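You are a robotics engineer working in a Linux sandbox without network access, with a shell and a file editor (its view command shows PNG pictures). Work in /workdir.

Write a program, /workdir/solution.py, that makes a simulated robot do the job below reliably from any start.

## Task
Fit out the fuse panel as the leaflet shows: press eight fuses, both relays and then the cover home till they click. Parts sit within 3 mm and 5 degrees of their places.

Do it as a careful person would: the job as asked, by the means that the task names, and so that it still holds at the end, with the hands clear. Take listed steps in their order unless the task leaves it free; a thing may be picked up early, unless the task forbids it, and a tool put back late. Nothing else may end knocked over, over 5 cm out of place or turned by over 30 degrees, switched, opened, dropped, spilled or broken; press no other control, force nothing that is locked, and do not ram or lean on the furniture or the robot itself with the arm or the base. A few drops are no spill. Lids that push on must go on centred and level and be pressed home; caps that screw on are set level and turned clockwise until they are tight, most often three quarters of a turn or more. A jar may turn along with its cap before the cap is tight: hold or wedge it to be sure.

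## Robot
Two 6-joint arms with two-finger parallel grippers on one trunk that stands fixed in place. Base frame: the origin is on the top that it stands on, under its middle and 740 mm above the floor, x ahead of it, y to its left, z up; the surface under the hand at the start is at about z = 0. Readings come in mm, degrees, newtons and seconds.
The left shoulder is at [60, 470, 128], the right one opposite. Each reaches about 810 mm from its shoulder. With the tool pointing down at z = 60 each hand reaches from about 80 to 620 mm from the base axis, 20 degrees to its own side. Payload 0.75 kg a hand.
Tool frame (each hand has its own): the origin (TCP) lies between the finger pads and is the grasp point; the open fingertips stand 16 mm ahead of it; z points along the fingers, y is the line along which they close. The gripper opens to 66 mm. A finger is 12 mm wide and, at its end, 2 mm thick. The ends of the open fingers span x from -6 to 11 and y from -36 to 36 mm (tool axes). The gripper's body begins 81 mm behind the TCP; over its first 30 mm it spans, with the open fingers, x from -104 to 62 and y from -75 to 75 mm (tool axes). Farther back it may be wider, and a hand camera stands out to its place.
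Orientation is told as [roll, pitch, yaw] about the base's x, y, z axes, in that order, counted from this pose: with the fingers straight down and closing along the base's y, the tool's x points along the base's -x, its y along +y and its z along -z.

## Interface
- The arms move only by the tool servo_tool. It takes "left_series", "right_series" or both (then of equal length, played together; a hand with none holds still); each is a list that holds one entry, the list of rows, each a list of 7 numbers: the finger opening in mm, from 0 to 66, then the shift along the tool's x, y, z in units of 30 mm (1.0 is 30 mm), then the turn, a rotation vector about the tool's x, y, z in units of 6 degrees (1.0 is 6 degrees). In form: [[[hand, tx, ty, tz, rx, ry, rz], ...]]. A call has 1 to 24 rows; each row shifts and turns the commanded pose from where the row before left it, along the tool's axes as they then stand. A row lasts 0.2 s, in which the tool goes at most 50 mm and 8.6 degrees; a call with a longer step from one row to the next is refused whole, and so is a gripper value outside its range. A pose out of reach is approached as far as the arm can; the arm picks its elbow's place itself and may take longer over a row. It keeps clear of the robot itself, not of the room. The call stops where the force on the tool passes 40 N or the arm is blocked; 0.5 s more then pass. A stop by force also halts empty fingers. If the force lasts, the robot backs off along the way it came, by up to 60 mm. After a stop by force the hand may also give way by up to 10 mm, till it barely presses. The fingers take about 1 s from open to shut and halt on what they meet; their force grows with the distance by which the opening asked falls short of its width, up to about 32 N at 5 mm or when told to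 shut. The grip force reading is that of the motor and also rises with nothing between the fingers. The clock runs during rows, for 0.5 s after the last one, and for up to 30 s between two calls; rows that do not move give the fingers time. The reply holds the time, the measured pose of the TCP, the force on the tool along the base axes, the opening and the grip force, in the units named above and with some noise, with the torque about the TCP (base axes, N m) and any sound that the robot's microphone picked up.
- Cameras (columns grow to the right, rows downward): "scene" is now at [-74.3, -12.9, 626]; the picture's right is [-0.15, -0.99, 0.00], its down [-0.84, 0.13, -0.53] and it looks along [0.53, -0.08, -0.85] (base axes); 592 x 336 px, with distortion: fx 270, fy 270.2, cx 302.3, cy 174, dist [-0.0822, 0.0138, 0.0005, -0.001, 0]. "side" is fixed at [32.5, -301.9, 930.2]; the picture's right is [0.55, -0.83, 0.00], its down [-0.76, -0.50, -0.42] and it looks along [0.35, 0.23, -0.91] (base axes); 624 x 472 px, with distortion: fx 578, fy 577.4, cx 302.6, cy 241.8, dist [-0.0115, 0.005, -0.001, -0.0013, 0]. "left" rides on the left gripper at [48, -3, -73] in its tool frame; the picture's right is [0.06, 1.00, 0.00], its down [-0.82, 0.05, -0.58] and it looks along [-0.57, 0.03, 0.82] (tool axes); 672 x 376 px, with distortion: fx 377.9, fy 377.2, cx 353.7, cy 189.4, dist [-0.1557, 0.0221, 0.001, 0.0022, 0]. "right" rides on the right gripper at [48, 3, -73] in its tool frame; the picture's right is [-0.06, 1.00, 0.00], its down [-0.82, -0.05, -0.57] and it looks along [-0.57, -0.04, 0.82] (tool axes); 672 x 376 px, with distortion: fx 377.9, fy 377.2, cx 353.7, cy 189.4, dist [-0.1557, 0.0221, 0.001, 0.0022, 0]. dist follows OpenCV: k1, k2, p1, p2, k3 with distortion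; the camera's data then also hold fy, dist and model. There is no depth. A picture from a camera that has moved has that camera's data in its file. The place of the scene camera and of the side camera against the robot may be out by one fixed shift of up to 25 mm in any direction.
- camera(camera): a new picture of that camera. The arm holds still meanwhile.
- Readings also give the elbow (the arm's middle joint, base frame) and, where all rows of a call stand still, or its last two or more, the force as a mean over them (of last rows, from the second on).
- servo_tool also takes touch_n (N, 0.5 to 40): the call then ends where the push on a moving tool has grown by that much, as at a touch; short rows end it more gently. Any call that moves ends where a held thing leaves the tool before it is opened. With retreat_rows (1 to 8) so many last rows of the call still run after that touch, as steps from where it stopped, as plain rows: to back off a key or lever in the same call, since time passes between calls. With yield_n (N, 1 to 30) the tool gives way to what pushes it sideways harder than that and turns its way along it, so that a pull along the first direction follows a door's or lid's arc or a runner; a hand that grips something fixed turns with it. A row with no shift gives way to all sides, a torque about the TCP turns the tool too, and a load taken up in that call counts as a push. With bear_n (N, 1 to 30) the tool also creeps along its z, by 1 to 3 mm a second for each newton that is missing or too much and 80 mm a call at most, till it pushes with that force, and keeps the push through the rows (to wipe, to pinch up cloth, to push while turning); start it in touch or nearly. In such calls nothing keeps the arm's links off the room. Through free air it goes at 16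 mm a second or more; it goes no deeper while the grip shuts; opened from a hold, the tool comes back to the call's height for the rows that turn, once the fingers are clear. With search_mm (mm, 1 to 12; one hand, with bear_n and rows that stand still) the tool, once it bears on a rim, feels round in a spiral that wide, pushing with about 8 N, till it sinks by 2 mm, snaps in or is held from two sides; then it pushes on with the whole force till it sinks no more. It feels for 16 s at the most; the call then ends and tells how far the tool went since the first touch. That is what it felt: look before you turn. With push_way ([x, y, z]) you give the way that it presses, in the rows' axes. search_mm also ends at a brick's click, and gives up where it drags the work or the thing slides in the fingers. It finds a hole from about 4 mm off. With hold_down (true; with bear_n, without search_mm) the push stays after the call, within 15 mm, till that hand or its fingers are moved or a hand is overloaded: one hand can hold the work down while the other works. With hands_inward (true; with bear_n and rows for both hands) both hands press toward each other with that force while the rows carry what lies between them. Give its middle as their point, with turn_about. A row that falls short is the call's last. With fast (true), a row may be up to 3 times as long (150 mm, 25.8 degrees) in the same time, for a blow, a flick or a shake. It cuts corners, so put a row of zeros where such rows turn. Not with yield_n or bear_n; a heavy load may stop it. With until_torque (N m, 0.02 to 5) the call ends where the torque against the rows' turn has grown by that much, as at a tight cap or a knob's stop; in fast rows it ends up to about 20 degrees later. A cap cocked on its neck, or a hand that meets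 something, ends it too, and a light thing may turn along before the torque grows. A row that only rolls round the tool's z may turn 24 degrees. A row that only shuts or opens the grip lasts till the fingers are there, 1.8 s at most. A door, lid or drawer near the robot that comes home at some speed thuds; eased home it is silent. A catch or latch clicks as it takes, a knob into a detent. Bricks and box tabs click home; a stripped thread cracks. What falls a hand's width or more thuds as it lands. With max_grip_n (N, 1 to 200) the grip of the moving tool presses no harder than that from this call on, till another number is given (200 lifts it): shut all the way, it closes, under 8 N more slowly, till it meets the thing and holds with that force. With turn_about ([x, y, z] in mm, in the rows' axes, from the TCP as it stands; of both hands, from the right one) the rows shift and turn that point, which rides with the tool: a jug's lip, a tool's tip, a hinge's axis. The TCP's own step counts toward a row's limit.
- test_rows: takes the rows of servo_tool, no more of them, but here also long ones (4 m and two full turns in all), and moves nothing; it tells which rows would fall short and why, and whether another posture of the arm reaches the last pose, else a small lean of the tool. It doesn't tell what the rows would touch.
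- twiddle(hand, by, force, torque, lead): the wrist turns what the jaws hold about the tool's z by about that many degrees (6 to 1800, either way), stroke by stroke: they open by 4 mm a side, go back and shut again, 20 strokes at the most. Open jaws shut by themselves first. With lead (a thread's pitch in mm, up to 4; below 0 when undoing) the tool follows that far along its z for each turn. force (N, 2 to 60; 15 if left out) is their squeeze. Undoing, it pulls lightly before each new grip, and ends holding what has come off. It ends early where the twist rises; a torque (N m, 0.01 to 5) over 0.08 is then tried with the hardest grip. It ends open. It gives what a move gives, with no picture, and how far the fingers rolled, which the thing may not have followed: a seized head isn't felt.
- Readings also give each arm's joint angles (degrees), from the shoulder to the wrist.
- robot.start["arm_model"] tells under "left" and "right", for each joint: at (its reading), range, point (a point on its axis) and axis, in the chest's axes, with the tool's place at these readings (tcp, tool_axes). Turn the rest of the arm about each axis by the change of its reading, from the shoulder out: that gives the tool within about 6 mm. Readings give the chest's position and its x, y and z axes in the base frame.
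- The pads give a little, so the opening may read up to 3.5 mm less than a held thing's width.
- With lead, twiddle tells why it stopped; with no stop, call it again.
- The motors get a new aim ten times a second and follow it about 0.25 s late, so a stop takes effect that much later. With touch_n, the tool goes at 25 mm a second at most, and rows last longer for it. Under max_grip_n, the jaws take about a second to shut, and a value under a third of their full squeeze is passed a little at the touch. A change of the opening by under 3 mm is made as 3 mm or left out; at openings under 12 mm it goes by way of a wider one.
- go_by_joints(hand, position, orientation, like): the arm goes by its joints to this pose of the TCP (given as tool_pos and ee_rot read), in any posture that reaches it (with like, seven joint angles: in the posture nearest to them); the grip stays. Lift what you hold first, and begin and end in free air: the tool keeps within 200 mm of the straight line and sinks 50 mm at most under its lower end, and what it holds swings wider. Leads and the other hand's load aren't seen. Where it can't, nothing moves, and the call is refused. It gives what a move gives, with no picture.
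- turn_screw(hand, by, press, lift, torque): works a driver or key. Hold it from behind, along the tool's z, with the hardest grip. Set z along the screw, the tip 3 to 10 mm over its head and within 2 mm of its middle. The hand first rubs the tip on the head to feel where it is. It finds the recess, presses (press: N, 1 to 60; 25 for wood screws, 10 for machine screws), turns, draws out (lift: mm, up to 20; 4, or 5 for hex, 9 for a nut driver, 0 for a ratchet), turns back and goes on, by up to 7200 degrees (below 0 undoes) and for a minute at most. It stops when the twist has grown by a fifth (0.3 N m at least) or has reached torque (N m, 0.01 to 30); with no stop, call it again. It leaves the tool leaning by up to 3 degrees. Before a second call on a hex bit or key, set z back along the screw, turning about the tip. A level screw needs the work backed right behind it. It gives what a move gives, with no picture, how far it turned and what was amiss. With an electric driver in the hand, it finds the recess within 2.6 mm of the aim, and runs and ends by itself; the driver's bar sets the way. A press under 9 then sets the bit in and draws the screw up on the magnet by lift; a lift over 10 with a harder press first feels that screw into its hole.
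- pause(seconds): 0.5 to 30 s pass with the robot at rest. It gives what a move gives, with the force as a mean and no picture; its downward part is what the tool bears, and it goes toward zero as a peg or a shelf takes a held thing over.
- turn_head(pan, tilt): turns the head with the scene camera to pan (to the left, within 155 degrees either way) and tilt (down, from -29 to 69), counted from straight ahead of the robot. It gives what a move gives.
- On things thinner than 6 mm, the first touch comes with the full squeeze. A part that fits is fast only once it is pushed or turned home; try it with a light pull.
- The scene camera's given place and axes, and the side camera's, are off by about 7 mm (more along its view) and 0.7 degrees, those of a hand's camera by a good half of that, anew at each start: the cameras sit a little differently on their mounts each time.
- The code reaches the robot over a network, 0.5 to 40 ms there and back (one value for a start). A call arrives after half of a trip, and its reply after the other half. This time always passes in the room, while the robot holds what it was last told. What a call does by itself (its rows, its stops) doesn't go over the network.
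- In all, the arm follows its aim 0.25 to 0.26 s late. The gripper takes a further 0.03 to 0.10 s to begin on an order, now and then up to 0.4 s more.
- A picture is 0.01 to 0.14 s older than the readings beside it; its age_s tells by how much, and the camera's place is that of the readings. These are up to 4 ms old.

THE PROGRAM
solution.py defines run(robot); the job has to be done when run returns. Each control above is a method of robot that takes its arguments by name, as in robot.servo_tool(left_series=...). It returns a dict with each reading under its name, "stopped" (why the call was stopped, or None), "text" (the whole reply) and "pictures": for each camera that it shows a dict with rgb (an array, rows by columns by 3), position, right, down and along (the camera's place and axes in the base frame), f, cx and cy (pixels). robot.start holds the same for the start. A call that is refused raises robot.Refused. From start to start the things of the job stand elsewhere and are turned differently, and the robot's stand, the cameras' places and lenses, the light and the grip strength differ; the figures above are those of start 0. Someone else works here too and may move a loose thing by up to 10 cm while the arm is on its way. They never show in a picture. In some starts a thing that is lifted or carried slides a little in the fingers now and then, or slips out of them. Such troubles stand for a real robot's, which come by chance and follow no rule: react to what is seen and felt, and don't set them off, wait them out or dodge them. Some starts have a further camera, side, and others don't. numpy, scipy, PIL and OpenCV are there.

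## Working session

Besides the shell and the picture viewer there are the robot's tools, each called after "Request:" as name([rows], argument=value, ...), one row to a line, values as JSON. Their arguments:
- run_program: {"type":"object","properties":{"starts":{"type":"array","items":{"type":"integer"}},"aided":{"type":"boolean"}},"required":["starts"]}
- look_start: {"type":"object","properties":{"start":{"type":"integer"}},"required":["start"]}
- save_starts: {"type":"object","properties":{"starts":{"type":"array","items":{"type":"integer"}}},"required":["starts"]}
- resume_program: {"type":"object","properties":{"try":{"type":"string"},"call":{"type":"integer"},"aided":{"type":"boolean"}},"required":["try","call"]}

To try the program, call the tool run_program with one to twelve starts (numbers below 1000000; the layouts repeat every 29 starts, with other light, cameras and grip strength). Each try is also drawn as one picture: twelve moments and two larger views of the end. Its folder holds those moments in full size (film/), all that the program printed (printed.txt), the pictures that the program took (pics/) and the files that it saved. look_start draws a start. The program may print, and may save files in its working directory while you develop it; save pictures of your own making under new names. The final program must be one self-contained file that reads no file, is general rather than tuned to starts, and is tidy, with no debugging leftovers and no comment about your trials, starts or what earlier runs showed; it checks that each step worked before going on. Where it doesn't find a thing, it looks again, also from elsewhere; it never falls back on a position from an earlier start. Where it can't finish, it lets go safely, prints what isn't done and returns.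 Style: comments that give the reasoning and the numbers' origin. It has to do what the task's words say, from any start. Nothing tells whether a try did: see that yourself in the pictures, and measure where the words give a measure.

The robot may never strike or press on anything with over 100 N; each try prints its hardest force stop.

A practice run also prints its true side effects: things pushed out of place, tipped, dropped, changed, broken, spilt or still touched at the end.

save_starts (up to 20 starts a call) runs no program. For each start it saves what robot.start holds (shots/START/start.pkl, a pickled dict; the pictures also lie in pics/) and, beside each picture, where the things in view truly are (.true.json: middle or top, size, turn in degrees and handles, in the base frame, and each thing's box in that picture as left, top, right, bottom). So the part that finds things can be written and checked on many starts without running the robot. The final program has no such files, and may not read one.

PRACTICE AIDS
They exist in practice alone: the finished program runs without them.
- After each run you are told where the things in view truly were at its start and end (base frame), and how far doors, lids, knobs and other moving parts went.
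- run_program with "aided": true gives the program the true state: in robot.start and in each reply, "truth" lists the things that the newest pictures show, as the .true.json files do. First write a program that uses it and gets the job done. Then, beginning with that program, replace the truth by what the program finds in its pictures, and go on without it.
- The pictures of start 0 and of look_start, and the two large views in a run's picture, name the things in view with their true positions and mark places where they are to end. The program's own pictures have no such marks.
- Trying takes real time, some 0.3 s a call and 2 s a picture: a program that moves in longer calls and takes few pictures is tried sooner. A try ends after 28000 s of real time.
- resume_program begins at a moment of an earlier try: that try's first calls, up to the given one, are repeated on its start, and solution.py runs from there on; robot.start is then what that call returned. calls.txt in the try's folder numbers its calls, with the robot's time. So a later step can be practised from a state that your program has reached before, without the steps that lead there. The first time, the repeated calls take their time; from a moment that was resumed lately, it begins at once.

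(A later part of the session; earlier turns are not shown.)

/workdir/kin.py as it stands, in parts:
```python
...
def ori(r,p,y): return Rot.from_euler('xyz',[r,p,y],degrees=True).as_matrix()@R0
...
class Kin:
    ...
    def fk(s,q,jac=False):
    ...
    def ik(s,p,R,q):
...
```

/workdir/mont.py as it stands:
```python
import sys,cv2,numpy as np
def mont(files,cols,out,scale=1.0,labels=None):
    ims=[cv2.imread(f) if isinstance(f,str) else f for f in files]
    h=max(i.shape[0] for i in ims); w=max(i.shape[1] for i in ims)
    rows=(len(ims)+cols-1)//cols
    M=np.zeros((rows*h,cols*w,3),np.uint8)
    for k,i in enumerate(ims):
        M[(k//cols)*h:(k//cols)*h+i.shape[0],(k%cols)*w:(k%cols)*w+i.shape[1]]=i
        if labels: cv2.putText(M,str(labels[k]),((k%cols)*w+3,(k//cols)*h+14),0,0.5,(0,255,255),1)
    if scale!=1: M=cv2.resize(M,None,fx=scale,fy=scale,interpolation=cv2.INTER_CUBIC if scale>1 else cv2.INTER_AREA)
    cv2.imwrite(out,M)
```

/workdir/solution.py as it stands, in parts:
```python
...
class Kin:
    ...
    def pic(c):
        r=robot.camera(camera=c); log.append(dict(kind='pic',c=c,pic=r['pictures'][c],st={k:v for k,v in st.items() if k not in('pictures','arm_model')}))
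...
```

```bash
cd /workdir; cat > an1.py <<'E'
from kin import *
import sys
np.set_printoptions(precision=2,suppress=True,linewidth=200)
for s in (1,2,4):
    st=pickle.load(open(f'shots/{s}/start.pkl','rb')); K=Kin(st,'right')
    log=pickle.load(open(f'runs/004_start{s}/log.pkl','rb'))
    D=[]
    for e in log:
        if e['kind']!='move' or e['h']!='right': continue
        r=e['r']; q=np.radians(np.array(r['right_joint angles'])[K.idx])
        p,R=K.fk(q); pm=np.array(r['right_tool_pos']); Rm=ori(*r['right_ee_rot'])
        qm=K.ik(pm,Rm,q); qc=K.ik(e['p'],e['R'],q)
        _,_,J=K.fk(qm,True)
        tau=J.T@np.r_[np.array(r['right_force'])/1000,r['right_wrist_torque']]
        D.append((e['tag'],p-pm,np.degrees(qm),np.degrees(qc),tau,pm-e['p'],np.degrees(q)))
    print('fk err',np.std([d[1] for d in D],0),np.mean([d[1] for d in D],0), np.std([d[2]-d[6] for d in D],0))
    if s==1:
        for i,d in enumerate(D[1:78],1): print(d[0][:4].ljust(4),'dq',d[2]-D[i-1][2],'c-q',d[3]-d[2],'tau',d[4],'err',d[5])
    pickle.dump(D,open(f'v/D{s}.pkl','wb'))
E
python3 an1.py
```

```text
fk err [0.23 0.23 0.27] [ 0.05 -0.08  0.11] [0.04 0.06 0.09 0.05 0.07 0.05]
z    dq [-6.25 10.48 -6.41 15.83  8.9  -2.85] c-q [ 0.03 -0.24 -1.12  0.27  0.43 -0.1 ] tau [ 0.63  1.3   3.28 -0.27  2.43  0.07] err [-0.3 -2.  -7.6]
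     dq [ -3.54  10.82 -15.23  12.79  14.15   3.22] c-q [-0.06 -0.32 -0.99  0.55  0.34  0.2 ] tau [ 0.74  1.04  2.08 -0.31  1.91  0.08] err [-0.1 -1.1 -7.6]
     dq [-1.44  4.95 -1.79 -1.01 -2.08 -2.89] c-q [-0.07 -0.43 -0.74  0.14  0.2  -0.16] tau [ 1.29  1.15  2.71 -0.03  2.78 -0.01] err [-1.2 -0.7 -7. ]
     dq [  1.32   9.62 -17.92   2.41   5.64   5.34] c-q [ 1.27  1.1  -0.33 -0.67 -1.   -0.15] tau [-0.17 -1.17 -0.58  0.05 -0.04  0.02] err [ -0.5 -21.1   5.9]
     dq [ -5.93 -22.36  46.89  -6.86 -16.5  -16.45] c-q [ 1.6   2.42 -7.26  1.02  1.02  2.12] tau [-0.15  2.04  0.59 -0.22 -0.54 -0.02] err [ -5.2 -25.1  -9.8]
     dq [  0.02  22.55 -41.5    7.58  18.35  10.4 ] c-q [ 1.57 -0.25  0.48 -0.47 -1.49 -0.36] tau [-0.91  0.03 -0.85 -0.25 -1.46  0.08] err [ -0.2 -23.9  -2. ]
     dq [  3.52 -15.21  36.21  -2.37 -17.99  -6.86] c-q [  1.44   3.76 -10.51   1.15   2.44   2.94] tau [-0.25  1.36  0.26 -0.2  -0.43 -0.03] err [ -7.6 -27.1 -11.5]
     dq [  3.48  12.01 -26.44   3.66   8.75   9.77] c-q [  1.23  17.27 -34.46   5.3   13.    10.99] tau [ 2.27  1.24  2.74 -0.03  2.95  0.01] err [ -3.1 -23.9   0.3]
     dq [ -0.87   6.85 -14.14   1.78   5.96   3.43] c-q [-0.63  1.03 -0.65 -3.41  0.43 -3.69] tau [ 0.46 -0.44  0.02  0.13  0.42  0.04] err [-30.8 -23.3   2.1]
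     dq [ -4.18 -18.53  40.14  -6.25 -13.75 -14.56] c-q [ -0.44  13.4  -29.5    2.57  11.41   6.18] tau [-0.17  1.82  0.51 -0.24 -0.51 -0.01] err [-36.6 -27.8 -12.1]
     dq [ 15.44 -27.6   24.89 -27.33 -28.53  13.48] c-q [ -1.62   6.38 -11.19  -0.09   3.23  -1.7 ] tau [ 0.15 -0.26 -3.01  0.14 -2.03 -0.01] err [-31.5 -23.9  -4.8]
     dq [  3.35  -0.36  10.24  -0.03 -10.07   3.24] c-q [-1.95  5.68 -9.91 -0.05  2.84 -1.92] tau [-0.14 -0.17 -2.65 -0.03 -1.66 -0.  ] err [-31.8 -24.5  -3.3]
     dq [  2.74   7.16 -12.6    0.01   4.86   2.75] c-q [ -1.9    7.59 -12.82  -0.06   4.43  -1.88] tau [-0.27  0.84  3.1  -0.03  1.88  0.01] err [-32.3 -27.    1.2]
     dq [  7.76 -11.31  23.01 -27.95 -15.65  21.43] c-q [-2.9   4.51 -7.79  0.52  0.1  -3.65] tau [ 0.67  0.12 -2.9  -0.18 -1.82  0.08] err [-31.5 -25.   -4. ]
     dq [-13.76   4.39 -15.95  27.73  15.49 -72.06] c-q [ -1.71   7.58 -11.86   0.13   3.53  -2.04] tau [-0.27 -0.08  1.21 -0.11  1.06  0.03] err [-33.3 -26.9   2.3]
     dq [ -2.    -3.18   6.18   0.04  -2.24 -47.19] c-q [-1.73  5.8  -9.91  0.05  2.58 -1.86] tau [ 0.31 -0.04 -2.96  0.1  -2.01 -0.03] err [-32.4 -23.6  -3.9]
     dq [  0.27   7.31 -10.41 -10.57  19.19   1.79] c-q [ -1.34   7.84 -12.74  -0.66   3.84  -2.42] tau [-0.32  0.87  3.07  0.33  1.65 -0.01] err [-32.6 -26.5   2.9]
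     dq [  1.69  -3.55   0.72  10.78 -13.22  90.1 ] c-q [ -1.68   6.22 -10.94  -0.09   3.14  -1.75] tau [ 0.02 -0.29 -2.84  0.05 -1.85 -0.  ] err [-31.8 -23.5  -4.5]
     dq [ 2.38  6.77 -8.26 -0.13  0.82 47.42] c-q [ -1.66   7.83 -13.14   0.04   4.37  -1.77] tau [-0.26  1.33  3.58 -0.22  2.13 -0.04] err [-31.5 -25.4   1.5]
     dq [ -0.63   5.93 -10.05   0.     4.17  43.97] c-q [ -1.73   9.61 -16.98   0.02   6.34  -1.44] tau [ 0.36  1.31  3.71  0.08  2.48 -0.01] err [-33.6 -25.    1.2]
     dq [ -8.36  -4.62   7.63  15.41  10.04 -98.72] c-q [ -1.22   8.1  -15.05   0.12   5.65   0.15] tau [ 0.25  1.85  2.07 -0.34  0.5  -0.  ] err [-32.8 -24.4  -4.4]
     dq [ -6.58  13.74 -15.16  13.    16.06  -2.64] c-q [ -0.7   14.39 -26.94   2.99  10.77   5.55] tau [ 1.09  0.58  2.88 -0.43  2.28  0.04] err [-32.6 -24.7   2.3]
ramp dq [-0.02  0.45 -0.7   0.17  0.38  0.  ] c-q [ -0.81  14.89 -28.1    3.04  11.24   5.96] tau [ 1.44  1.07  3.06 -0.38  2.12  0.07] err [-33.9 -23.8   2.1]
ramp dq [-0.14  0.29 -0.47  0.03  0.15 -0.02] c-q [ -0.81  15.68 -29.76   3.29  12.05   6.49] tau [ 1.76  1.44  3.19 -0.34  2.02 -0.03] err [-34.2 -23.7   1.7]
ramp dq [-0.2   0.44 -0.84 -0.02  0.44  0.02] c-q [ -0.74  16.53 -31.47   3.68  12.74   7.13] tau [ 1.27  0.59  2.96 -0.35  2.42  0.01] err [-33.7 -23.9   1.8]
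ramp dq [-0.12  0.45 -0.84  0.05  0.51  0.02] c-q [ -0.76  17.78 -34.02   4.18  13.73   8.07] tau [ 1.24  1.01  3.06 -0.4   2.25 -0.  ] err [-34.  -23.8   2. ]
ramp dq [-0.22  0.52 -0.96  0.05  0.42  0.05] c-q [ -0.67  19.64 -37.8    4.98  15.36   9.45] tau [ 1.34  0.75  3.14 -0.35  2.54  0.03] err [-33.2 -23.7   2. ]
ramp dq [ 0.02  0.05 -0.07 -0.03  0.06 -0.07] c-q [ -0.55  17.21 -32.98   4.17  13.24   8.09] tau [-0.08  0.18  1.11 -0.36  1.07  0.02] err [-31.2 -23.7   1.9]
ramp dq [ 0.   -0.1   0.66 -0.05 -0.39  0.04] c-q [ -0.42  15.61 -30.26   3.67  12.15   7.09] tau [-1.1  -0.92 -2.09  0.1  -1.35  0.04] err [-30.  -24.3  -0.3]
ramp dq [ 0.09  0.01  0.76  0.   -0.36 -0.06] c-q [ -0.37  14.31 -28.47   3.3   11.37   6.49] tau [-1.62 -0.72 -2.66  0.06 -1.96  0.07] err [-29.8 -24.8  -3.6]
ramp dq [ 0.17 -0.02  0.3   0.04 -0.18  0.01] c-q [ -0.4   13.25 -26.64   2.98  10.59   5.97] tau [-1.04 -0.38 -2.53  0.12 -2.1   0.03] err [-29.4 -24.2  -4.7]
ramp dq [ 0.22 -0.23  1.06 -0.02 -0.54 -0.  ] c-q [ -0.48  12.53 -25.84   2.78  10.28   5.55] tau [-1.71  0.13 -2.84 -0.09 -2.66  0.05] err [-30.4 -24.4  -7.5]
ramp dq [ 0.13 -0.34  0.65  0.01 -0.34 -0.04] c-q [ -0.48  12.01 -24.81   2.58   9.85   5.23] tau [-1.19 -0.07 -3.42  0.27 -3.11  0.06] err [-30.2 -24.4  -7.6]
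ramp dq [ 0.15 -0.37  0.81 -0.07 -0.38 -0.11] c-q [ -0.49  11.59 -24.08   2.5    9.52   5.03] tau [-1.75  0.15 -2.9  -0.11 -2.69  0.05] err [-30.3 -24.8  -8.2]
ramp dq [ 0.16 -0.35  0.58  0.04 -0.29  0.03] c-q [ -0.52  11.2  -23.24   2.33   9.14   4.73] tau [-1.57  0.1  -3.05  0.01 -2.79  0.05] err [-30.3 -24.6  -7.9]
ramp dq [-0.02 -0.    0.11  0.1  -0.06  0.04] c-q [ -0.63  11.94 -24.78   2.36   9.87   4.97] tau [-0.3   1.59  0.42 -0.5  -0.71  0.01] err [-32.5 -24.6  -8.2]
ramp dq [-0.   -0.05 -0.55 -0.04  0.36 -0.04] c-q [ -0.76  12.78 -25.76   2.56  10.22   5.31] tau [ 0.83  1.31  1.74 -0.31  0.66  0.05] err [-33.6 -24.2  -5.4]
ramp dq [-0.09  0.01 -0.2  -0.02  0.07  0.02] c-q [ -0.81  13.63 -27.24   2.76  10.93   5.65] tau [ 1.08  1.5   2.05 -0.3   0.83  0.01] err [-34.6 -24.3  -4.7]
ramp dq [ 0.03  0.05 -1.07  0.06  0.4   0.14] c-q [ -0.71  14.51 -28.     3.04  11.21   6.2 ] tau [ 0.91  0.93  2.66 -0.48  1.82  0.06] err [-33.  -24.4  -0.6]
ramp dq [-0.03  0.01 -0.63  0.1   0.25  0.22] c-q [ -0.54  15.56 -29.45   3.33  11.76   6.75] tau [ 1.38  0.59  3.19 -0.4   2.58  0.04] err [-31.9 -25.4   2.1]
ramp dq [ 0.05  0.46 -0.84  0.18  0.21  0.43] c-q [ -0.46  16.35 -31.08   3.62  12.51   7.23] tau [ 1.13  0.69  3.05 -0.47  2.44 -0.01] err [-31.1 -25.4   2. ]
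ramp dq [ 0.2   0.45 -0.78  0.15  0.19  0.36] c-q [ -0.52  17.52 -33.53   4.09  13.59   8.05] tau [ 1.2   1.11  3.24 -0.55  2.42  0.02] err [-31.4 -24.9   1.7]
ramp dq [ 0.16  0.46 -0.83  0.07  0.31  0.31] c-q [ -0.55  22.04 -42.71   6.11  17.36  11.35] tau [ 1.12  0.94  3.1  -0.54  2.39  0.03] err [-31.4 -25.    1.5]
ramp dq [ 0.01 -0.04  0.1   0.02 -0.08 -0.08] c-q [ -0.7   17.1  -32.8    4.    13.36   7.82] tau [ 0.12 -0.66 -0.61  0.21 -0.18 -0.  ] err [-31.6 -22.9   1.4]
ramp dq [-0.02  0.09  0.57 -0.01 -0.08 -0.33] c-q [ -0.82  15.38 -30.14   3.38  12.17   6.96] tau [-0.85 -1.48 -2.5   0.41 -1.47 -0.  ] err [-32.7 -22.2  -1.5]
ramp dq [-0.15 -0.08  0.73 -0.06 -0.17 -0.28] c-q [ -0.81  14.21 -28.4    2.98  11.38   6.34] tau [-0.96 -0.72 -2.74  0.42 -2.13 -0.03] err [-33.  -22.3  -3.8]
ramp dq [-0.12 -0.08  0.83 -0.06 -0.27 -0.31] c-q [ -0.83  13.24 -27.16   2.65  10.86   5.88] tau [-1.83  0.07 -3.09  0.16 -2.87 -0.04] err [-33.6 -22.3  -6.6]
ramp dq [-0.19 -0.13  0.49 -0.18 -0.2  -0.29] c-q [ -0.78  12.44 -25.83   2.49  10.37   5.5 ] tau [-1.55 -0.27 -3.48  0.37 -3.09 -0.02] err [-32.8 -22.2  -7.9]
ramp dq [-0.11 -0.47  0.92 -0.05 -0.28 -0.31] c-q [ -0.81  12.06 -25.1    2.24  10.04   5.19] tau [-1.42 -0.22 -3.42  0.4  -3.01 -0.07] err [-33.6 -22.2  -7.9]
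ramp dq [-0.22 -0.36  0.58 -0.15 -0.1  -0.32] c-q [ -0.73  11.64 -24.18   2.12   9.57   4.93] tau [-1.59 -0.03 -3.14  0.27 -2.81 -0.  ] err [-33.  -22.6  -7.5]
ramp dq [-0.04 -0.24  0.48 -0.13 -0.12 -0.19] c-q [ -0.83  11.16 -23.26   2.     9.18   4.59] tau [-1.57 -0.21 -3.46  0.37 -3.    0.01] err [-33.4 -21.9  -7.7]
ramp dq [-0.03 -0.07  0.1   0.05 -0.08 -0.01] c-q [ -0.67  11.96 -24.76   2.19   9.78   5.13] tau [-0.49  1.03 -0.61 -0.12 -1.15 -0.03] err [-33.4 -23.9  -7.5]
ramp dq [ 0.01  0.05 -0.13 -0.    0.09  0.12] c-q [ -0.53  12.68 -26.14   2.47  10.24   5.59] tau [ 0.11  1.87  1.42 -0.47  0.1   0.01] err [-33.3 -25.8  -7.3]
ramp dq [ 0.04 -0.08 -0.64 -0.02  0.03  0.29] c-q [ -0.43  13.6  -27.14   2.79  10.82   5.92] tau [ 0.66  1.11  2.02 -0.45  1.08  0.01] err [-31.9 -26.1  -4.4]
ramp dq [ 0.07 -0.03 -0.4   0.03  0.28  0.26] c-q [ -0.5   13.71 -27.28   2.9   10.94   5.93] tau [ 1.06  1.61  2.27 -0.4   0.99  0.02] err [-31.9 -25.4  -4.3]
ramp dq [-0.04  0.07 -0.32  0.03  0.38  0.09] c-q [ -0.46  13.73 -27.52   3.02  10.96   6.13] tau [ 0.38  1.38  1.79 -0.53  0.71  0.06] err [-31.6 -25.7  -5.1]
ramp dq [ 0.02 -0.03 -0.09  0.04  0.24  0.08] c-q [ -0.48  13.87 -28.03   3.13  11.14   6.35] tau [ 0.52  1.08  1.42 -0.39  0.54 -0.  ] err [-32.  -25.9  -6.1]
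ramp dq [-0.02  0.02 -0.62  0.09  0.4   0.29] c-q [ -0.46  13.98 -28.03   3.21  11.17   6.37] tau [ 0.09  1.5   1.59 -0.6   0.48  0.03] err [-31.2 -25.3  -5.3]
ramp dq [ 0.04 -0.1   0.14  0.05  0.07  0.18] c-q [ -0.51  14.22 -28.84   3.33  11.54   6.52] tau [ 0.45  1.33  1.37 -0.43  0.3   0.01] err [-32.  -25.5  -6.8]
ramp dq [ 0.02  0.05 -0.14 -0.02  0.11 -0.03] c-q [ -0.53  14.03 -28.04   3.18  10.99   6.22] tau [ 0.04  0.83  0.51 -0.28 -0.07  0.02] err [-32.  -25.4  -4.6]
ramp dq [-0.03 -0.07  0.11  0.05 -0.1  -0.02] c-q [ -0.5   13.98 -27.53   2.97  10.67   5.93] tau [-0.47  0.5  -0.18 -0.17 -0.32  0.05] err [-32.  -25.4  -2.5]
ramp dq [-0.    0.1  -0.16 -0.04 -0.21 -0.13] c-q [ -0.5   13.77 -26.77   2.85  10.46   5.76] tau [-0.84  0.09 -0.71 -0.12 -0.52  0.03] err [-31.2 -24.6  -1.1]
ramp dq [-0.03 -0.1   0.16  0.03 -0.4  -0.26] c-q [ -0.47  13.78 -26.37   2.67  10.46   5.73] tau [-0.86 -1.02 -1.74  0.22 -0.86  0.01] err [-30.7 -24.    0.6]
ramp dq [ 0.04  0.02  0.3  -0.04 -0.29 -0.13] c-q [ -0.51  13.69 -26.13   2.57  10.36   5.58] tau [-0.73 -0.56 -1.69  0.28 -1.09  0.01] err [-31.1 -23.9   0.9]
ramp dq [-0.01 -0.    0.02  0.01 -0.18 -0.08] c-q [ -0.5   13.62 -25.64   2.43  10.16   5.4 ] tau [ 0.01 -0.38 -0.53  0.27 -0.11  0.01] err [-30.8 -23.5   2.6]
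ramp dq [ 0.02  0.02  0.31 -0.05 -0.3  -0.15] c-q [ -0.52  13.55 -25.45   2.35  10.08   5.29] tau [-0.95 -1.04 -1.7   0.26 -0.83 -0.04] err [-31.1 -23.5   2.8]
ramp dq [-0.    0.    0.19 -0.01 -0.19 -0.17] c-q [ -0.52  13.5  -25.17   2.23   9.91   5.2 ] tau [-0.59 -1.34 -1.58  0.41 -0.53 -0.  ] err [-31.2 -23.5   3.8]
ramp dq [ 0.    0.    0.01 -0.   -0.01 -0.01] c-q [ -0.52  13.54 -25.65   2.36  10.29   5.46] tau [ 0.65  0.08  1.21 -0.08  1.06  0.  ] err [-31.2 -23.5   1.7]
ramp dq [ 0.03  0.03 -0.05 -0.05  0.08  0.01] c-q [ -0.55  13.57 -26.09   2.54  10.58   5.71] tau [ 0.06 -0.09 -0.01  0.02 -0.12 -0.01] err [-31.3 -23.6  -0.3]
ramp dq [-0.05  0.    0.01  0.06  0.23  0.2 ] c-q [ -0.5   13.63 -26.61   2.61  10.73   5.78] tau [ 0.41  0.25  1.   -0.19  0.65 -0.02] err [-31.5 -24.3  -1.9]
stil dq [ 0.03 -0.04  0.02 -0.06 -0.06  0.01] c-q [ -0.52  13.68 -26.63   2.68  10.79   5.76] tau [ 0.23  0.38  0.96 -0.22  0.52  0.  ] err [-31.5 -24.2  -1.8]
stil dq [ 0.01  0.01 -0.05  0.01  0.02  0.02] c-q [ -0.53  13.66 -26.59   2.67  10.77   5.74] tau [ 0.55  0.52  0.93 -0.15  0.41 -0.02] err [-31.5 -24.1  -1.7]
stil dq [ 0.02  0.04 -0.09 -0.03  0.08 -0.05] c-q [ -0.55  13.62 -26.5    2.7   10.68   5.79] tau [ 0.1   0.56  0.85 -0.23  0.34 -0.02] err [-31.5 -24.1  -1.6]
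stil dq [ 0.01  0.01 -0.05  0.01  0.02  0.02] c-q [ -0.56  13.61 -26.45   2.69  10.66   5.77] tau [ 0.39  0.32  0.83 -0.1   0.5   0.01] err [-31.5 -24.   -1.5]
stil dq [ 0.01  0.01 -0.05  0.01  0.02  0.02] c-q [ -0.56  13.6  -26.41   2.68  10.63   5.75] tau [ 0.47  0.37  0.68 -0.01  0.31 -0.01] err [-31.5 -23.9  -1.4]
stil dq [-0.03 -0.03  0.04  0.06 -0.07 -0.  ] c-q [ -0.54  13.63 -26.45   2.62  10.7    5.75] tau [ 0.13 -0.04  0.35 -0.02  0.27  0.  ] err [-31.4 -23.8  -1.3]
rand dq [ 0.01 -0.01 -0.05 -0.01  0.37 -0.05] c-q [ -0.49  13.33 -26.67   2.15  10.57   5.47] tau [ 0.99  1.72  2.21 -0.25  0.87 -0.03] err [-32.63 -23.94  -3.7 ]
fk err [0.24 0.22 0.26] [ 0.02 -0.    0.14] [0.04 0.08 0.14 0.05 0.09 0.06]
fk err [0.21 0.2  0.24] [-0.14 -0.04 -0.19] [0.03 0.06 0.11 0.04 0.07 0.06]
```

```bash
cd /workdir; cat > an1.py <<'E'
from kin import *
import matplotlib
E
python3 an1.py; cat > an1.py <<'E'
from kin import *
np.set_printoptions(precision=2,suppress=True,linewidth=200)
for s in (1,):
    st=pickle.load(open(f'shots/{s}/start.pkl','rb')); K=Kin(st,'right')
    log=[e for e in pickle.load(open(f'runs/004_start{s}/log.pkl','rb')) if e['kind']=='move' and e['h']=='right'][-80:]
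    off=np.mean([np.array(e['r']['right_tool_pos'])-e['p'] for e in log[49:]],0); print(off)
    ql=None
    for e in log:
        r=e['r']; q=np.radians(np.array(r['right_joint angles'])[K.idx])
        pm=np.array(r['right_tool_pos']); Rm=ori(*r['right_ee_rot'])
        qm=K.ik(pm,Rm,q); qc=K.ik(e['p']+off,e['R'],q)
        if ql is not None: print(e['tag'][:4].ljust(4),'dc',np.degrees(qc-qcl),'dq',np.degrees(qm-ql),'c-q',np.degrees(qc-qm),r['right_force'])
        ql=qm;qcl=qc
E
python3 an1.py | sed -n '1,18p;33,80p'
```

```text
[-32.82 -25.13   3.03]
ramp dc [-0.33  0.14 -0.17 -0.    0.03 -0.33] dq [-0.01 -0.    0.14 -0.55 -0.02  0.15] c-q [ 0.   -0.77  0.8  -0.11 -1.06 -0.14] [2.1, 2.7, -3.1]
ramp dc [-0.33  0.14 -0.17 -0.    0.03 -0.32] dq [-0.06 -0.02  0.   -0.    0.02 -0.06] c-q [-0.26 -0.61  0.63 -0.11 -1.04 -0.4 ] [0.2, 0.4, -1.0]
ramp dc [-0.32  0.14 -0.17 -0.    0.03 -0.32] dq [-0.32  0.01 -0.04 -0.01  0.03 -0.31] c-q [-0.27 -0.48  0.5  -0.11 -1.04 -0.41] [-0.8, -2.4, -1.7]
ramp dc [-0.32  0.14 -0.18 -0.    0.03 -0.32] dq [-0.39  0.02 -0.03 -0.01  0.01 -0.39] c-q [-0.19 -0.36  0.35 -0.1  -1.01 -0.35] [-2.9, -4.5, -2.2]
ramp dc [-0.32  0.14 -0.18 -0.    0.03 -0.32] dq [-0.28  0.   -0.2  -0.01 -0.02 -0.27] c-q [-0.24 -0.22  0.37 -0.08 -0.95 -0.4 ] [-2.5, -5.8, -1.7]
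ramp dc [ 0.32 -0.14  0.18  0.   -0.03  0.32] dq [-0.01  0.02 -0.03 -0.    0.01 -0.01] c-q [ 0.09 -0.39  0.58 -0.08 -0.99 -0.07] [-0.5, -4.5, -0.2]
ramp dc [ 0.32 -0.14  0.18  0.   -0.03  0.32] dq [ 0.34  0.   -0.04  0.01  0.04  0.33] c-q [ 0.08 -0.53  0.8  -0.09 -1.07 -0.08] [0.1, -0.1, -1.6]
ramp dc [ 0.32 -0.14  0.17  0.   -0.03  0.32] dq [ 0.25 -0.05  0.02  0.    0.03  0.25] c-q [ 0.15 -0.62  0.95 -0.09 -1.13 -0.01] [0.4, -0.6, -0.3]
ramp dc [ 0.33 -0.14  0.17  0.   -0.03  0.32] dq [ 0.27  0.02  0.02  0.   -0.04  0.26] c-q [ 0.21 -0.77  1.09 -0.1  -1.12  0.05] [0.7, 1.8, -0.5]
ramp dc [ 0.33 -0.14  0.17  0.   -0.03  0.33] dq [ 0.34 -0.02  0.01  0.01  0.02  0.43] c-q [ 0.2  -0.89  1.25 -0.1  -1.17 -0.05] [1.1, 4.6, -0.5]
ramp dc [ 0.33 -0.14  0.17  0.   -0.03  0.33] dq [ 0.39  0.02  0.17 -0.04 -0.1   0.41] c-q [ 0.13 -1.04  1.25 -0.07 -1.1  -0.14] [3.4, 6.2, 0.0]
ramp dc [ 0.33 -0.13  0.16  0.   -0.03  0.33] dq [ 0.3  -0.    0.05 -0.04  0.05  0.22] c-q [ 0.16 -1.18  1.37 -0.03 -1.18 -0.02] [3.3, 5.3, 0.4]
ramp dc [ 0.33 -0.13  0.16  0.   -0.03  0.33] dq [0.22 0.04 0.13 0.02 0.05 0.21] c-q [ 0.27 -1.35  1.4  -0.05 -1.26  0.1 ] [3.4, 7.8, -0.9]
ramp dc [-0.33  0.13 -0.16 -0.    0.03 -0.33] dq [ 0.04 -0.03  0.05  0.   -0.03  0.04] c-q [-0.1  -1.19  1.19 -0.05 -1.2  -0.27] [2.9, 5.1, -0.3]
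ramp dc [-0.33  0.13 -0.16 -0.    0.03 -0.33] dq [-0.13 -0.    0.   -0.   -0.   -0.13] c-q [-0.3  -1.06  1.02 -0.05 -1.17 -0.47] [0.4, 2.0, -2.4]
ramp dc [-0.33  0.14 -0.17 -0.    0.03 -0.33] dq [-0.35 -0.03 -0.01 -0.01  0.04 -0.34] c-q [-0.28 -0.89  0.87 -0.04 -1.18 -0.46] [0.1, 2.7, -1.1]
ramp dc [ 0.14  0.32 -0.39  0.    0.07  0.14] dq [-0.03  0.   -0.03 -0.    0.02 -0.03] c-q [-0.11 -0.58  0.51 -0.04 -1.13 -0.28] [-1.6, -2.9, -1.3]
ramp dc [ 0.14  0.32 -0.39  0.    0.07  0.14] dq [ 0.09 -0.04 -0.17 -0.01 -0.01  0.1 ] c-q [ 0.12 -0.31  0.35  0.03 -1.11 -0.09] [-1.9, -5.5, -0.3]
ramp dc [-0.   -0.19 -0.2  -0.    0.39  0.  ] dq [ 0.13  0.04 -0.2   0.05  0.07  0.1 ] c-q [-0.   -0.54  0.35 -0.02 -0.79 -0.19] [-2.4, -4.2, -2.9]
ramp dc [-0.   -0.19 -0.21 -0.    0.39  0.  ] dq [ 0.03 -0.   -0.3  -0.03  0.61  0.04] c-q [-0.03 -0.73  0.44  0.01 -1.01 -0.23] [-0.2, -2.8, -3.5]
ramp dc [-0.   -0.18 -0.21 -0.    0.39  0.  ] dq [ 0.04  0.01 -0.29 -0.04  0.37  0.06] c-q [-0.06 -0.92  0.52  0.06 -0.99 -0.29] [-1.2, -1.8, -3.7]
ramp dc [-0.   -0.18 -0.21 -0.    0.39  0.  ] dq [-0.   -0.03 -0.08  0.02  0.34 -0.01] c-q [-0.06 -1.06  0.39  0.04 -0.94 -0.27] [-0.7, -1.0, -4.7]
ramp dc [-0.   -0.18 -0.21 -0.    0.39  0.  ] dq [-0.08 -0.   -0.26  0.1   0.3  -0.12] c-q [ 0.01 -1.24  0.43 -0.06 -0.84 -0.15] [-0.8, -1.5, -5.2]
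ramp dc [ 0.    0.18  0.21  0.   -0.39 -0.  ] dq [ 0.05 -0.02 -0.02 -0.1   0.    0.09] c-q [-0.03 -1.04  0.66  0.04 -1.23 -0.25] [1.0, 0.5, -1.1]
ramp dc [ 0.    0.18  0.21  0.   -0.39 -0.  ] dq [ 0.01 -0.01  0.01  0.03 -0.31 -0.01] c-q [-0.04 -0.85  0.86  0.01 -1.32 -0.24] [1.7, 1.9, 0.8]
ramp dc [ 0.    0.18  0.21  0.   -0.39 -0.  ] dq [-0.04  0.02 -0.03  0.03 -0.3  -0.05] c-q [-0.   -0.69  1.11 -0.02 -1.4  -0.19] [1.3, 1.4, 1.8]
ramp dc [-0.    0.19  0.21  0.   -0.39 -0.  ] dq [ 0.03  0.    0.14 -0.07 -0.5   0.07] c-q [-0.03 -0.5   1.17  0.06 -1.3  -0.26] [1.8, 2.8, 2.6]
ramp dc [ 0.    0.19  0.2   0.   -0.39 -0.  ] dq [-0.   -0.01  0.12  0.09 -0.29 -0.05] c-q [-0.03 -0.31  1.26 -0.03 -1.4  -0.22] [1.2, 2.4, 3.0]
ramp dc [-0.    0.19  0.2   0.   -0.39 -0.  ] dq [-0.01  0.12  0.14 -0.06 -0.39  0.02] c-q [-0.02 -0.23  1.32  0.03 -1.41 -0.23] [0.5, 0.0, 3.8]
ramp dc [-0.    0.19  0.2   0.   -0.39 -0.  ] dq [ 0.04  0.21  0.13  0.   -0.34  0.04] c-q [-0.06 -0.24  1.39  0.03 -1.46 -0.27] [0.4, 1.2, 2.9]
ramp dc [ 0.    0.2   0.2   0.   -0.39 -0.  ] dq [-0.03  0.2   0.1  -0.   -0.3  -0.03] c-q [-0.02 -0.25  1.48  0.03 -1.55 -0.24] [0.5, 1.0, 3.7]
ramp dc [ 0.   -0.2  -0.2  -0.    0.39  0.  ] dq [-0.01 -0.01  0.06 -0.   -0.05 -0.01] c-q [-0.01 -0.43  1.23  0.03 -1.11 -0.22] [0.5, 2.9, 2.6]
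ramp dc [ 0.   -0.19 -0.2  -0.    0.39  0.  ] dq [ 0.01  0.05  0.02  0.03  0.37 -0.01] c-q [-0.01 -0.68  1.01 -0.   -1.09 -0.21] [0.0, -0.4, -1.4]
ramp dc [-0.   -0.19 -0.2  -0.    0.39  0.  ] dq [ 0.03 -0.   -0.03 -0.03  0.35  0.05] c-q [-0.05 -0.87  0.84  0.03 -1.05 -0.26] [1.0, 1.2, -2.7]
stil dc [-0.  0.  0. -0. -0.  0.] dq [-0.01 -0.03  0.01 -0.    0.02 -0.01] c-q [-0.04 -0.84  0.83  0.03 -1.06 -0.25] [0.0, 0.3, -2.4]
stil dc [0. 0. 0. 0. 0. 0.] dq [ 0.01 -0.   -0.04  0.    0.04  0.01] c-q [-0.05 -0.84  0.87  0.03 -1.1  -0.26] [-0.2, 1.0, -2.0]
stil dc [0. 0. 0. 0. 0. 0.] dq [ 0.   -0.01 -0.01  0.    0.02 -0.  ] c-q [-0.05 -0.83  0.88  0.03 -1.12 -0.26] [0.2, 0.6, -2.2]
stil dc [0. 0. 0. 0. 0. 0.] dq [-0.02 -0.   -0.02 -0.    0.02 -0.02] c-q [-0.03 -0.83  0.9   0.03 -1.14 -0.24] [-0.5, 0.9, -2.4]
stil dc [ 0.  0.  0. -0.  0.  0.] dq [ 0.01 -0.08  0.07  0.04 -0.09 -0.01] c-q [-0.04 -0.75  0.82 -0.02 -1.06 -0.23] [0.3, 0.0, -1.4]
stil dc [0. 0. 0. 0. 0. 0.] dq [-0.   -0.01 -0.01 -0.    0.02  0.  ] c-q [-0.04 -0.74  0.83 -0.02 -1.08 -0.23] [0.2, 0.6, -2.4]
rand dc [ 0.41  0.7   0.07 -0.27 -0.24  2.24] dq [ 0.29  0.04 -0.07 -0.3  -0.3   2.04] c-q [ 0.08 -0.08  0.97  0.02 -1.01 -0.03] [1.7, 1.2, 2.5]
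rand dc [-0.36  1.55 -1.53 -0.34  2.2  -1.56] dq [-0.25  1.57 -0.71 -0.3   1.85 -1.23] c-q [-0.03 -0.09  0.15 -0.02 -0.66 -0.36] [-3.1, -6.1, -1.0]
rand dc [ 0.26 -3.41  0.89  0.68 -0.15  1.3 ] dq [ 0.09 -2.31 -0.08  0.45  0.17  0.9 ] c-q [ 0.13 -1.19  1.13  0.22 -0.98  0.04] [3.5, 7.6, -1.2]
rand dc [-1.9   2.2  -1.87  1.01 -0.02 -4.5 ] dq [-1.62  1.11 -0.89  0.93 -0.03 -3.85] c-q [-0.15 -0.1   0.15  0.3  -0.97 -0.61] [-2.9, -6.6, -1.0]
rand dc [ 2.02 -1.38  4.51 -2.98 -5.47  4.21] dq [ 1.73 -0.29  3.37 -2.36 -5.07  3.4 ] c-q [ 0.14 -1.19  1.28 -0.31 -1.36  0.2 ] [3.5, 6.6, -0.6]
rand dc [-0.29 -0.85 -1.31  1.26  4.1  -1.84] dq [ 0.04 -0.91 -0.22  0.9   3.39 -1.55] c-q [-0.18 -1.13  0.2   0.04 -0.65 -0.1 ] [0.0, -0.6, -5.6]
rand dc [ 2.11  1.8  -1.87 -1.97 -0.18  5.15] dq [ 1.97  0.76 -1.81 -1.95  0.04  5.41] c-q [-0.04 -0.09  0.14  0.02 -0.88 -0.35] [-1.9, -7.2, 0.0]
rand dc [-2.79 -1.51  2.55  1.9  -3.1  -4.51] dq [-2.54 -0.53  1.55  1.54 -2.75 -4.28] c-q [-0.29 -1.08  1.13  0.38 -1.22 -0.59] [2.7, 6.9, -0.3]
rand dc [ 2.34  1.5  -1.43 -1.56  2.22  1.6 ] dq [ 2.05  0.26 -0.27 -1.16  1.45  1.13] c-q [ 0.01  0.16 -0.03 -0.03 -0.45 -0.12] [-2.6, -6.4, -1.2]
rand dc [-1.95 -0.09 -0.8   1.02  2.04 -3.23] dq [-1.65  0.14 -1.08  0.7   2.44 -2.84] c-q [-0.29 -0.07  0.25  0.29 -0.85 -0.51] [-2.7, -6.0, -1.2]
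rand dc [ 0.79  1.32 -0.62  1.31 -2.53  1.1 ] dq [ 0.42  1.1  -0.42  1.3  -2.24  0.81] c-q [ 0.09  0.16  0.05  0.3  -1.14 -0.21] [-2.0, -6.1, 1.0]
rand dc [-1.66 -3.78  4.8   1.5  -3.57  0.5 ] dq [-1.21 -2.52  3.52  1.36 -3.33  0.89] c-q [-0.36 -1.1   1.33  0.45 -1.38 -0.6 ] [2.3, 7.3, 0.3]
rand dc [ 0.74  1.93 -2.8   0.38  3.16 -1.54] dq [ 0.42  0.63 -1.4   0.49  2.17 -1.59] c-q [-0.04  0.2  -0.06  0.34 -0.39 -0.55] [-2.5, -6.0, -2.0]
rand dc [-0.05  0.68 -0.61 -1.32  3.   -1.37] dq [-0.02  0.76 -0.79 -0.58  3.26 -1.64] c-q [-0.07  0.11  0.12 -0.41 -0.65 -0.28] [-2.3, -7.0, -1.8]
rand dc [ 3.32 -1.24  2.76 -4.98 -3.73  9.  ] dq [ 3.   -0.08  1.63 -4.91 -3.17  8.63] c-q [ 0.24 -1.04  1.25 -0.48 -1.21  0.09] [3.1, 8.1, -0.4]
rand dc [-5.16  1.19 -4.4   6.12  4.69 -9.75] dq [-4.64 -0.07 -3.08  5.16  4.01 -9.25] c-q [-0.27  0.22 -0.07  0.48 -0.53 -0.41] [-2.4, -6.4, -1.3]
rand dc [ 3.52  2.26 -1.57 -2.11 -0.69  4.76] dq [ 3.29  2.46 -1.86 -1.65  0.08  4.54] c-q [-0.04  0.02  0.21  0.02 -1.29 -0.19] [-1.9, -6.9, -0.3]
rand dc [-2.38 -4.33  4.13  0.01 -2.38 -2.62] dq [-2.42 -3.02  2.98 -0.03 -2.34 -2.38] c-q [-0.01 -1.29  1.36  0.07 -1.33 -0.43] [3.2, 6.9, 0.6]
rand dc [ 3.29  3.41 -2.54 -1.18  0.39  4.46] dq [ 3.13  2.07 -1.07 -0.93 -0.21  4.09] c-q [ 0.16  0.05 -0.11 -0.19 -0.73 -0.06] [-1.7, -6.8, -0.3]
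rand dc [-1.02 -1.29  1.51 -0.31 -0.67 -0.3 ] dq [-0.71  0.    0.22 -0.37 -0.24 -0.22] c-q [-0.16 -1.24  1.18 -0.13 -1.16 -0.14] [2.6, 7.6, -0.5]
rand dc [-2.09  2.06 -2.39 -0.04  1.68 -3.02] dq [-2.3   0.94 -1.34 -0.04  1.09 -2.9 ] c-q [ 0.06 -0.13  0.13 -0.13 -0.56 -0.26] [-3.4, -6.7, -1.1]
rand dc [-0.17 -3.41  4.81  3.21 -3.61 -1.37] dq [-0.05 -2.39  3.8   2.98 -3.11 -1.23] c-q [-0.06 -1.15  1.14  0.1  -1.07 -0.4 ] [3.1, 7.1, -0.4]
rand dc [ 1.68  1.34  0.18 -2.63 -0.84  3.79] dq [ 1.39  0.14  0.15 -2.2  -0.76  3.11] c-q [ 0.24  0.05  1.16 -0.33 -1.15  0.28] [1.1, 1.1, 3.4]
rand dc [ 0.08  1.37 -3.67  1.32  4.68 -2.64] dq [ 0.19  1.36 -2.64  0.71  4.23 -2.  ] c-q [ 0.13  0.06  0.14  0.29 -0.69 -0.36] [-2.2, -6.9, -1.5]
rand dc [ 0.97 -2.26  1.84 -1.43 -2.23  1.6 ] dq [ 0.86 -1.08  0.8  -0.9  -1.68  0.92] c-q [ 0.25 -1.12  1.17 -0.25 -1.25  0.32] [3.1, 7.5, -1.1]Traceback (most recent call last):
  File "/workdir/an1.py", line 2, in <module>
    import matplotlib
ModuleNotFoundError: No module named 'matplotlib'
```

```bash
cd /workdir; cat > vis0.py <<'E'
from kin import *
import cv2
np.set_printoptions(precision=2,suppress=True,linewidth=200)
class Cam:
    def __init__(s,pic):
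        s.rgb=pic['rgb']; s.K=np.array([[pic['f'],0,pic['cx']],[0,pic['fy'],pic['cy']],[0,0,1.]]); s.d=np.array(pic['dist'],float)
        s.p=np.array(pic['position'],float); s.R=Rot.from_matrix(np.array([pic['right'],pic['down'],pic['along']]).T).as_matrix()
    def proj(s,X):
        X=np.asarray(X,float); c=(X-s.p)@s.R
        z=np.maximum(c[...,2],1e-3); x=c[...,0]/z; y=c[...,1]/z; r2=x*x+y*y
        k1,k2,p1,p2,k3=s.d; g=1+r2*(k1+r2*(k2+r2*k3))
        u=(x*g+2*p1*x*y+p2*(r2+2*x*x))*s.K[0,0]+s.K[0,2]; v=(y*g+p1*(r2+2*y*y)+2*p2*x*y)*s.K[1,1]+s.K[1,2]
        bad=r2>3
        return np.stack([np.where(bad,-1e4,u),np.where(bad,-1e4,v)],-1)
    def ray(s,uv):
        uv=np.asarray(uv,float); n=cv2.undistortPointsIter(uv.reshape(-1,1,2),s.K,s.d,None,None,(cv2.TERM_CRITERIA_COUNT,30,0))[:,0]
        return (np.c_[n,np.ones(len(n))]@s.R.T).reshape(uv.shape[:-1]+(3,))
    def hit(s,uv,z):
        r=s.ray(uv); return s.p+r*((z-s.p[2])/r[...,2])[...,None]
    def rect(s,x1,y1,h,w,res,z,img=None):
        X,Y=np.meshgrid(x1-np.arange(h)/res,y1-np.arange(w)/res,indexing='ij')
        uv=s.proj(np.stack([X,Y,np.full_like(X,z)],-1)).astype(np.float32)
        return cv2.remap(s.rgb if img is None else img,uv[...,0],uv[...,1],cv2.INTER_CUBIC)
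E
cat > ba.py <<'E'
from vis0 import *
from scipy.optimize import least_squares
from scipy.sparse import lil_matrix
cams=[];meta=[]
for s in (1,2,4):
    log=pickle.load(open(f'runs/004_start{s}/log.pkl','rb'))
    P=[e for e in log if e['kind']=='pic']
    for k,e in enumerate(P): cams.append(Cam(e['pic'])); meta.append((s,k,e['st']))
print(len(cams),[ (c.K[0,0],c.K[0,2],c.K[1,2],c.d,c.rgb.shape) for c in cams[::32]])
from mont import mont
ims=[cv2.cvtColor(c.rect(440,70,340,520,2,38),cv2.COLOR_RGB2BGR) for c in cams[:20]]
mont(ims,4,'v/a.png',0.9,labels=list(range(20)))
E
python3 ba.py
```

```text
96 [(np.float64(377.9), np.float64(353.7), np.float64(189.4), array([-0.16,  0.02,  0.  ,  0.  ,  0.  ]), (376, 672, 3)), (np.float64(377.9), np.float64(353.7), np.float64(189.4), array([-0.16,  0.02,  0.  ,  0.  ,  0.  ]), (376, 672, 3)), (np.float64(377.9), np.float64(353.7), np.float64(189.4), array([-0.16,  0.02,  0.  ,  0.  ,  0.  ]), (376, 672, 3))]
```

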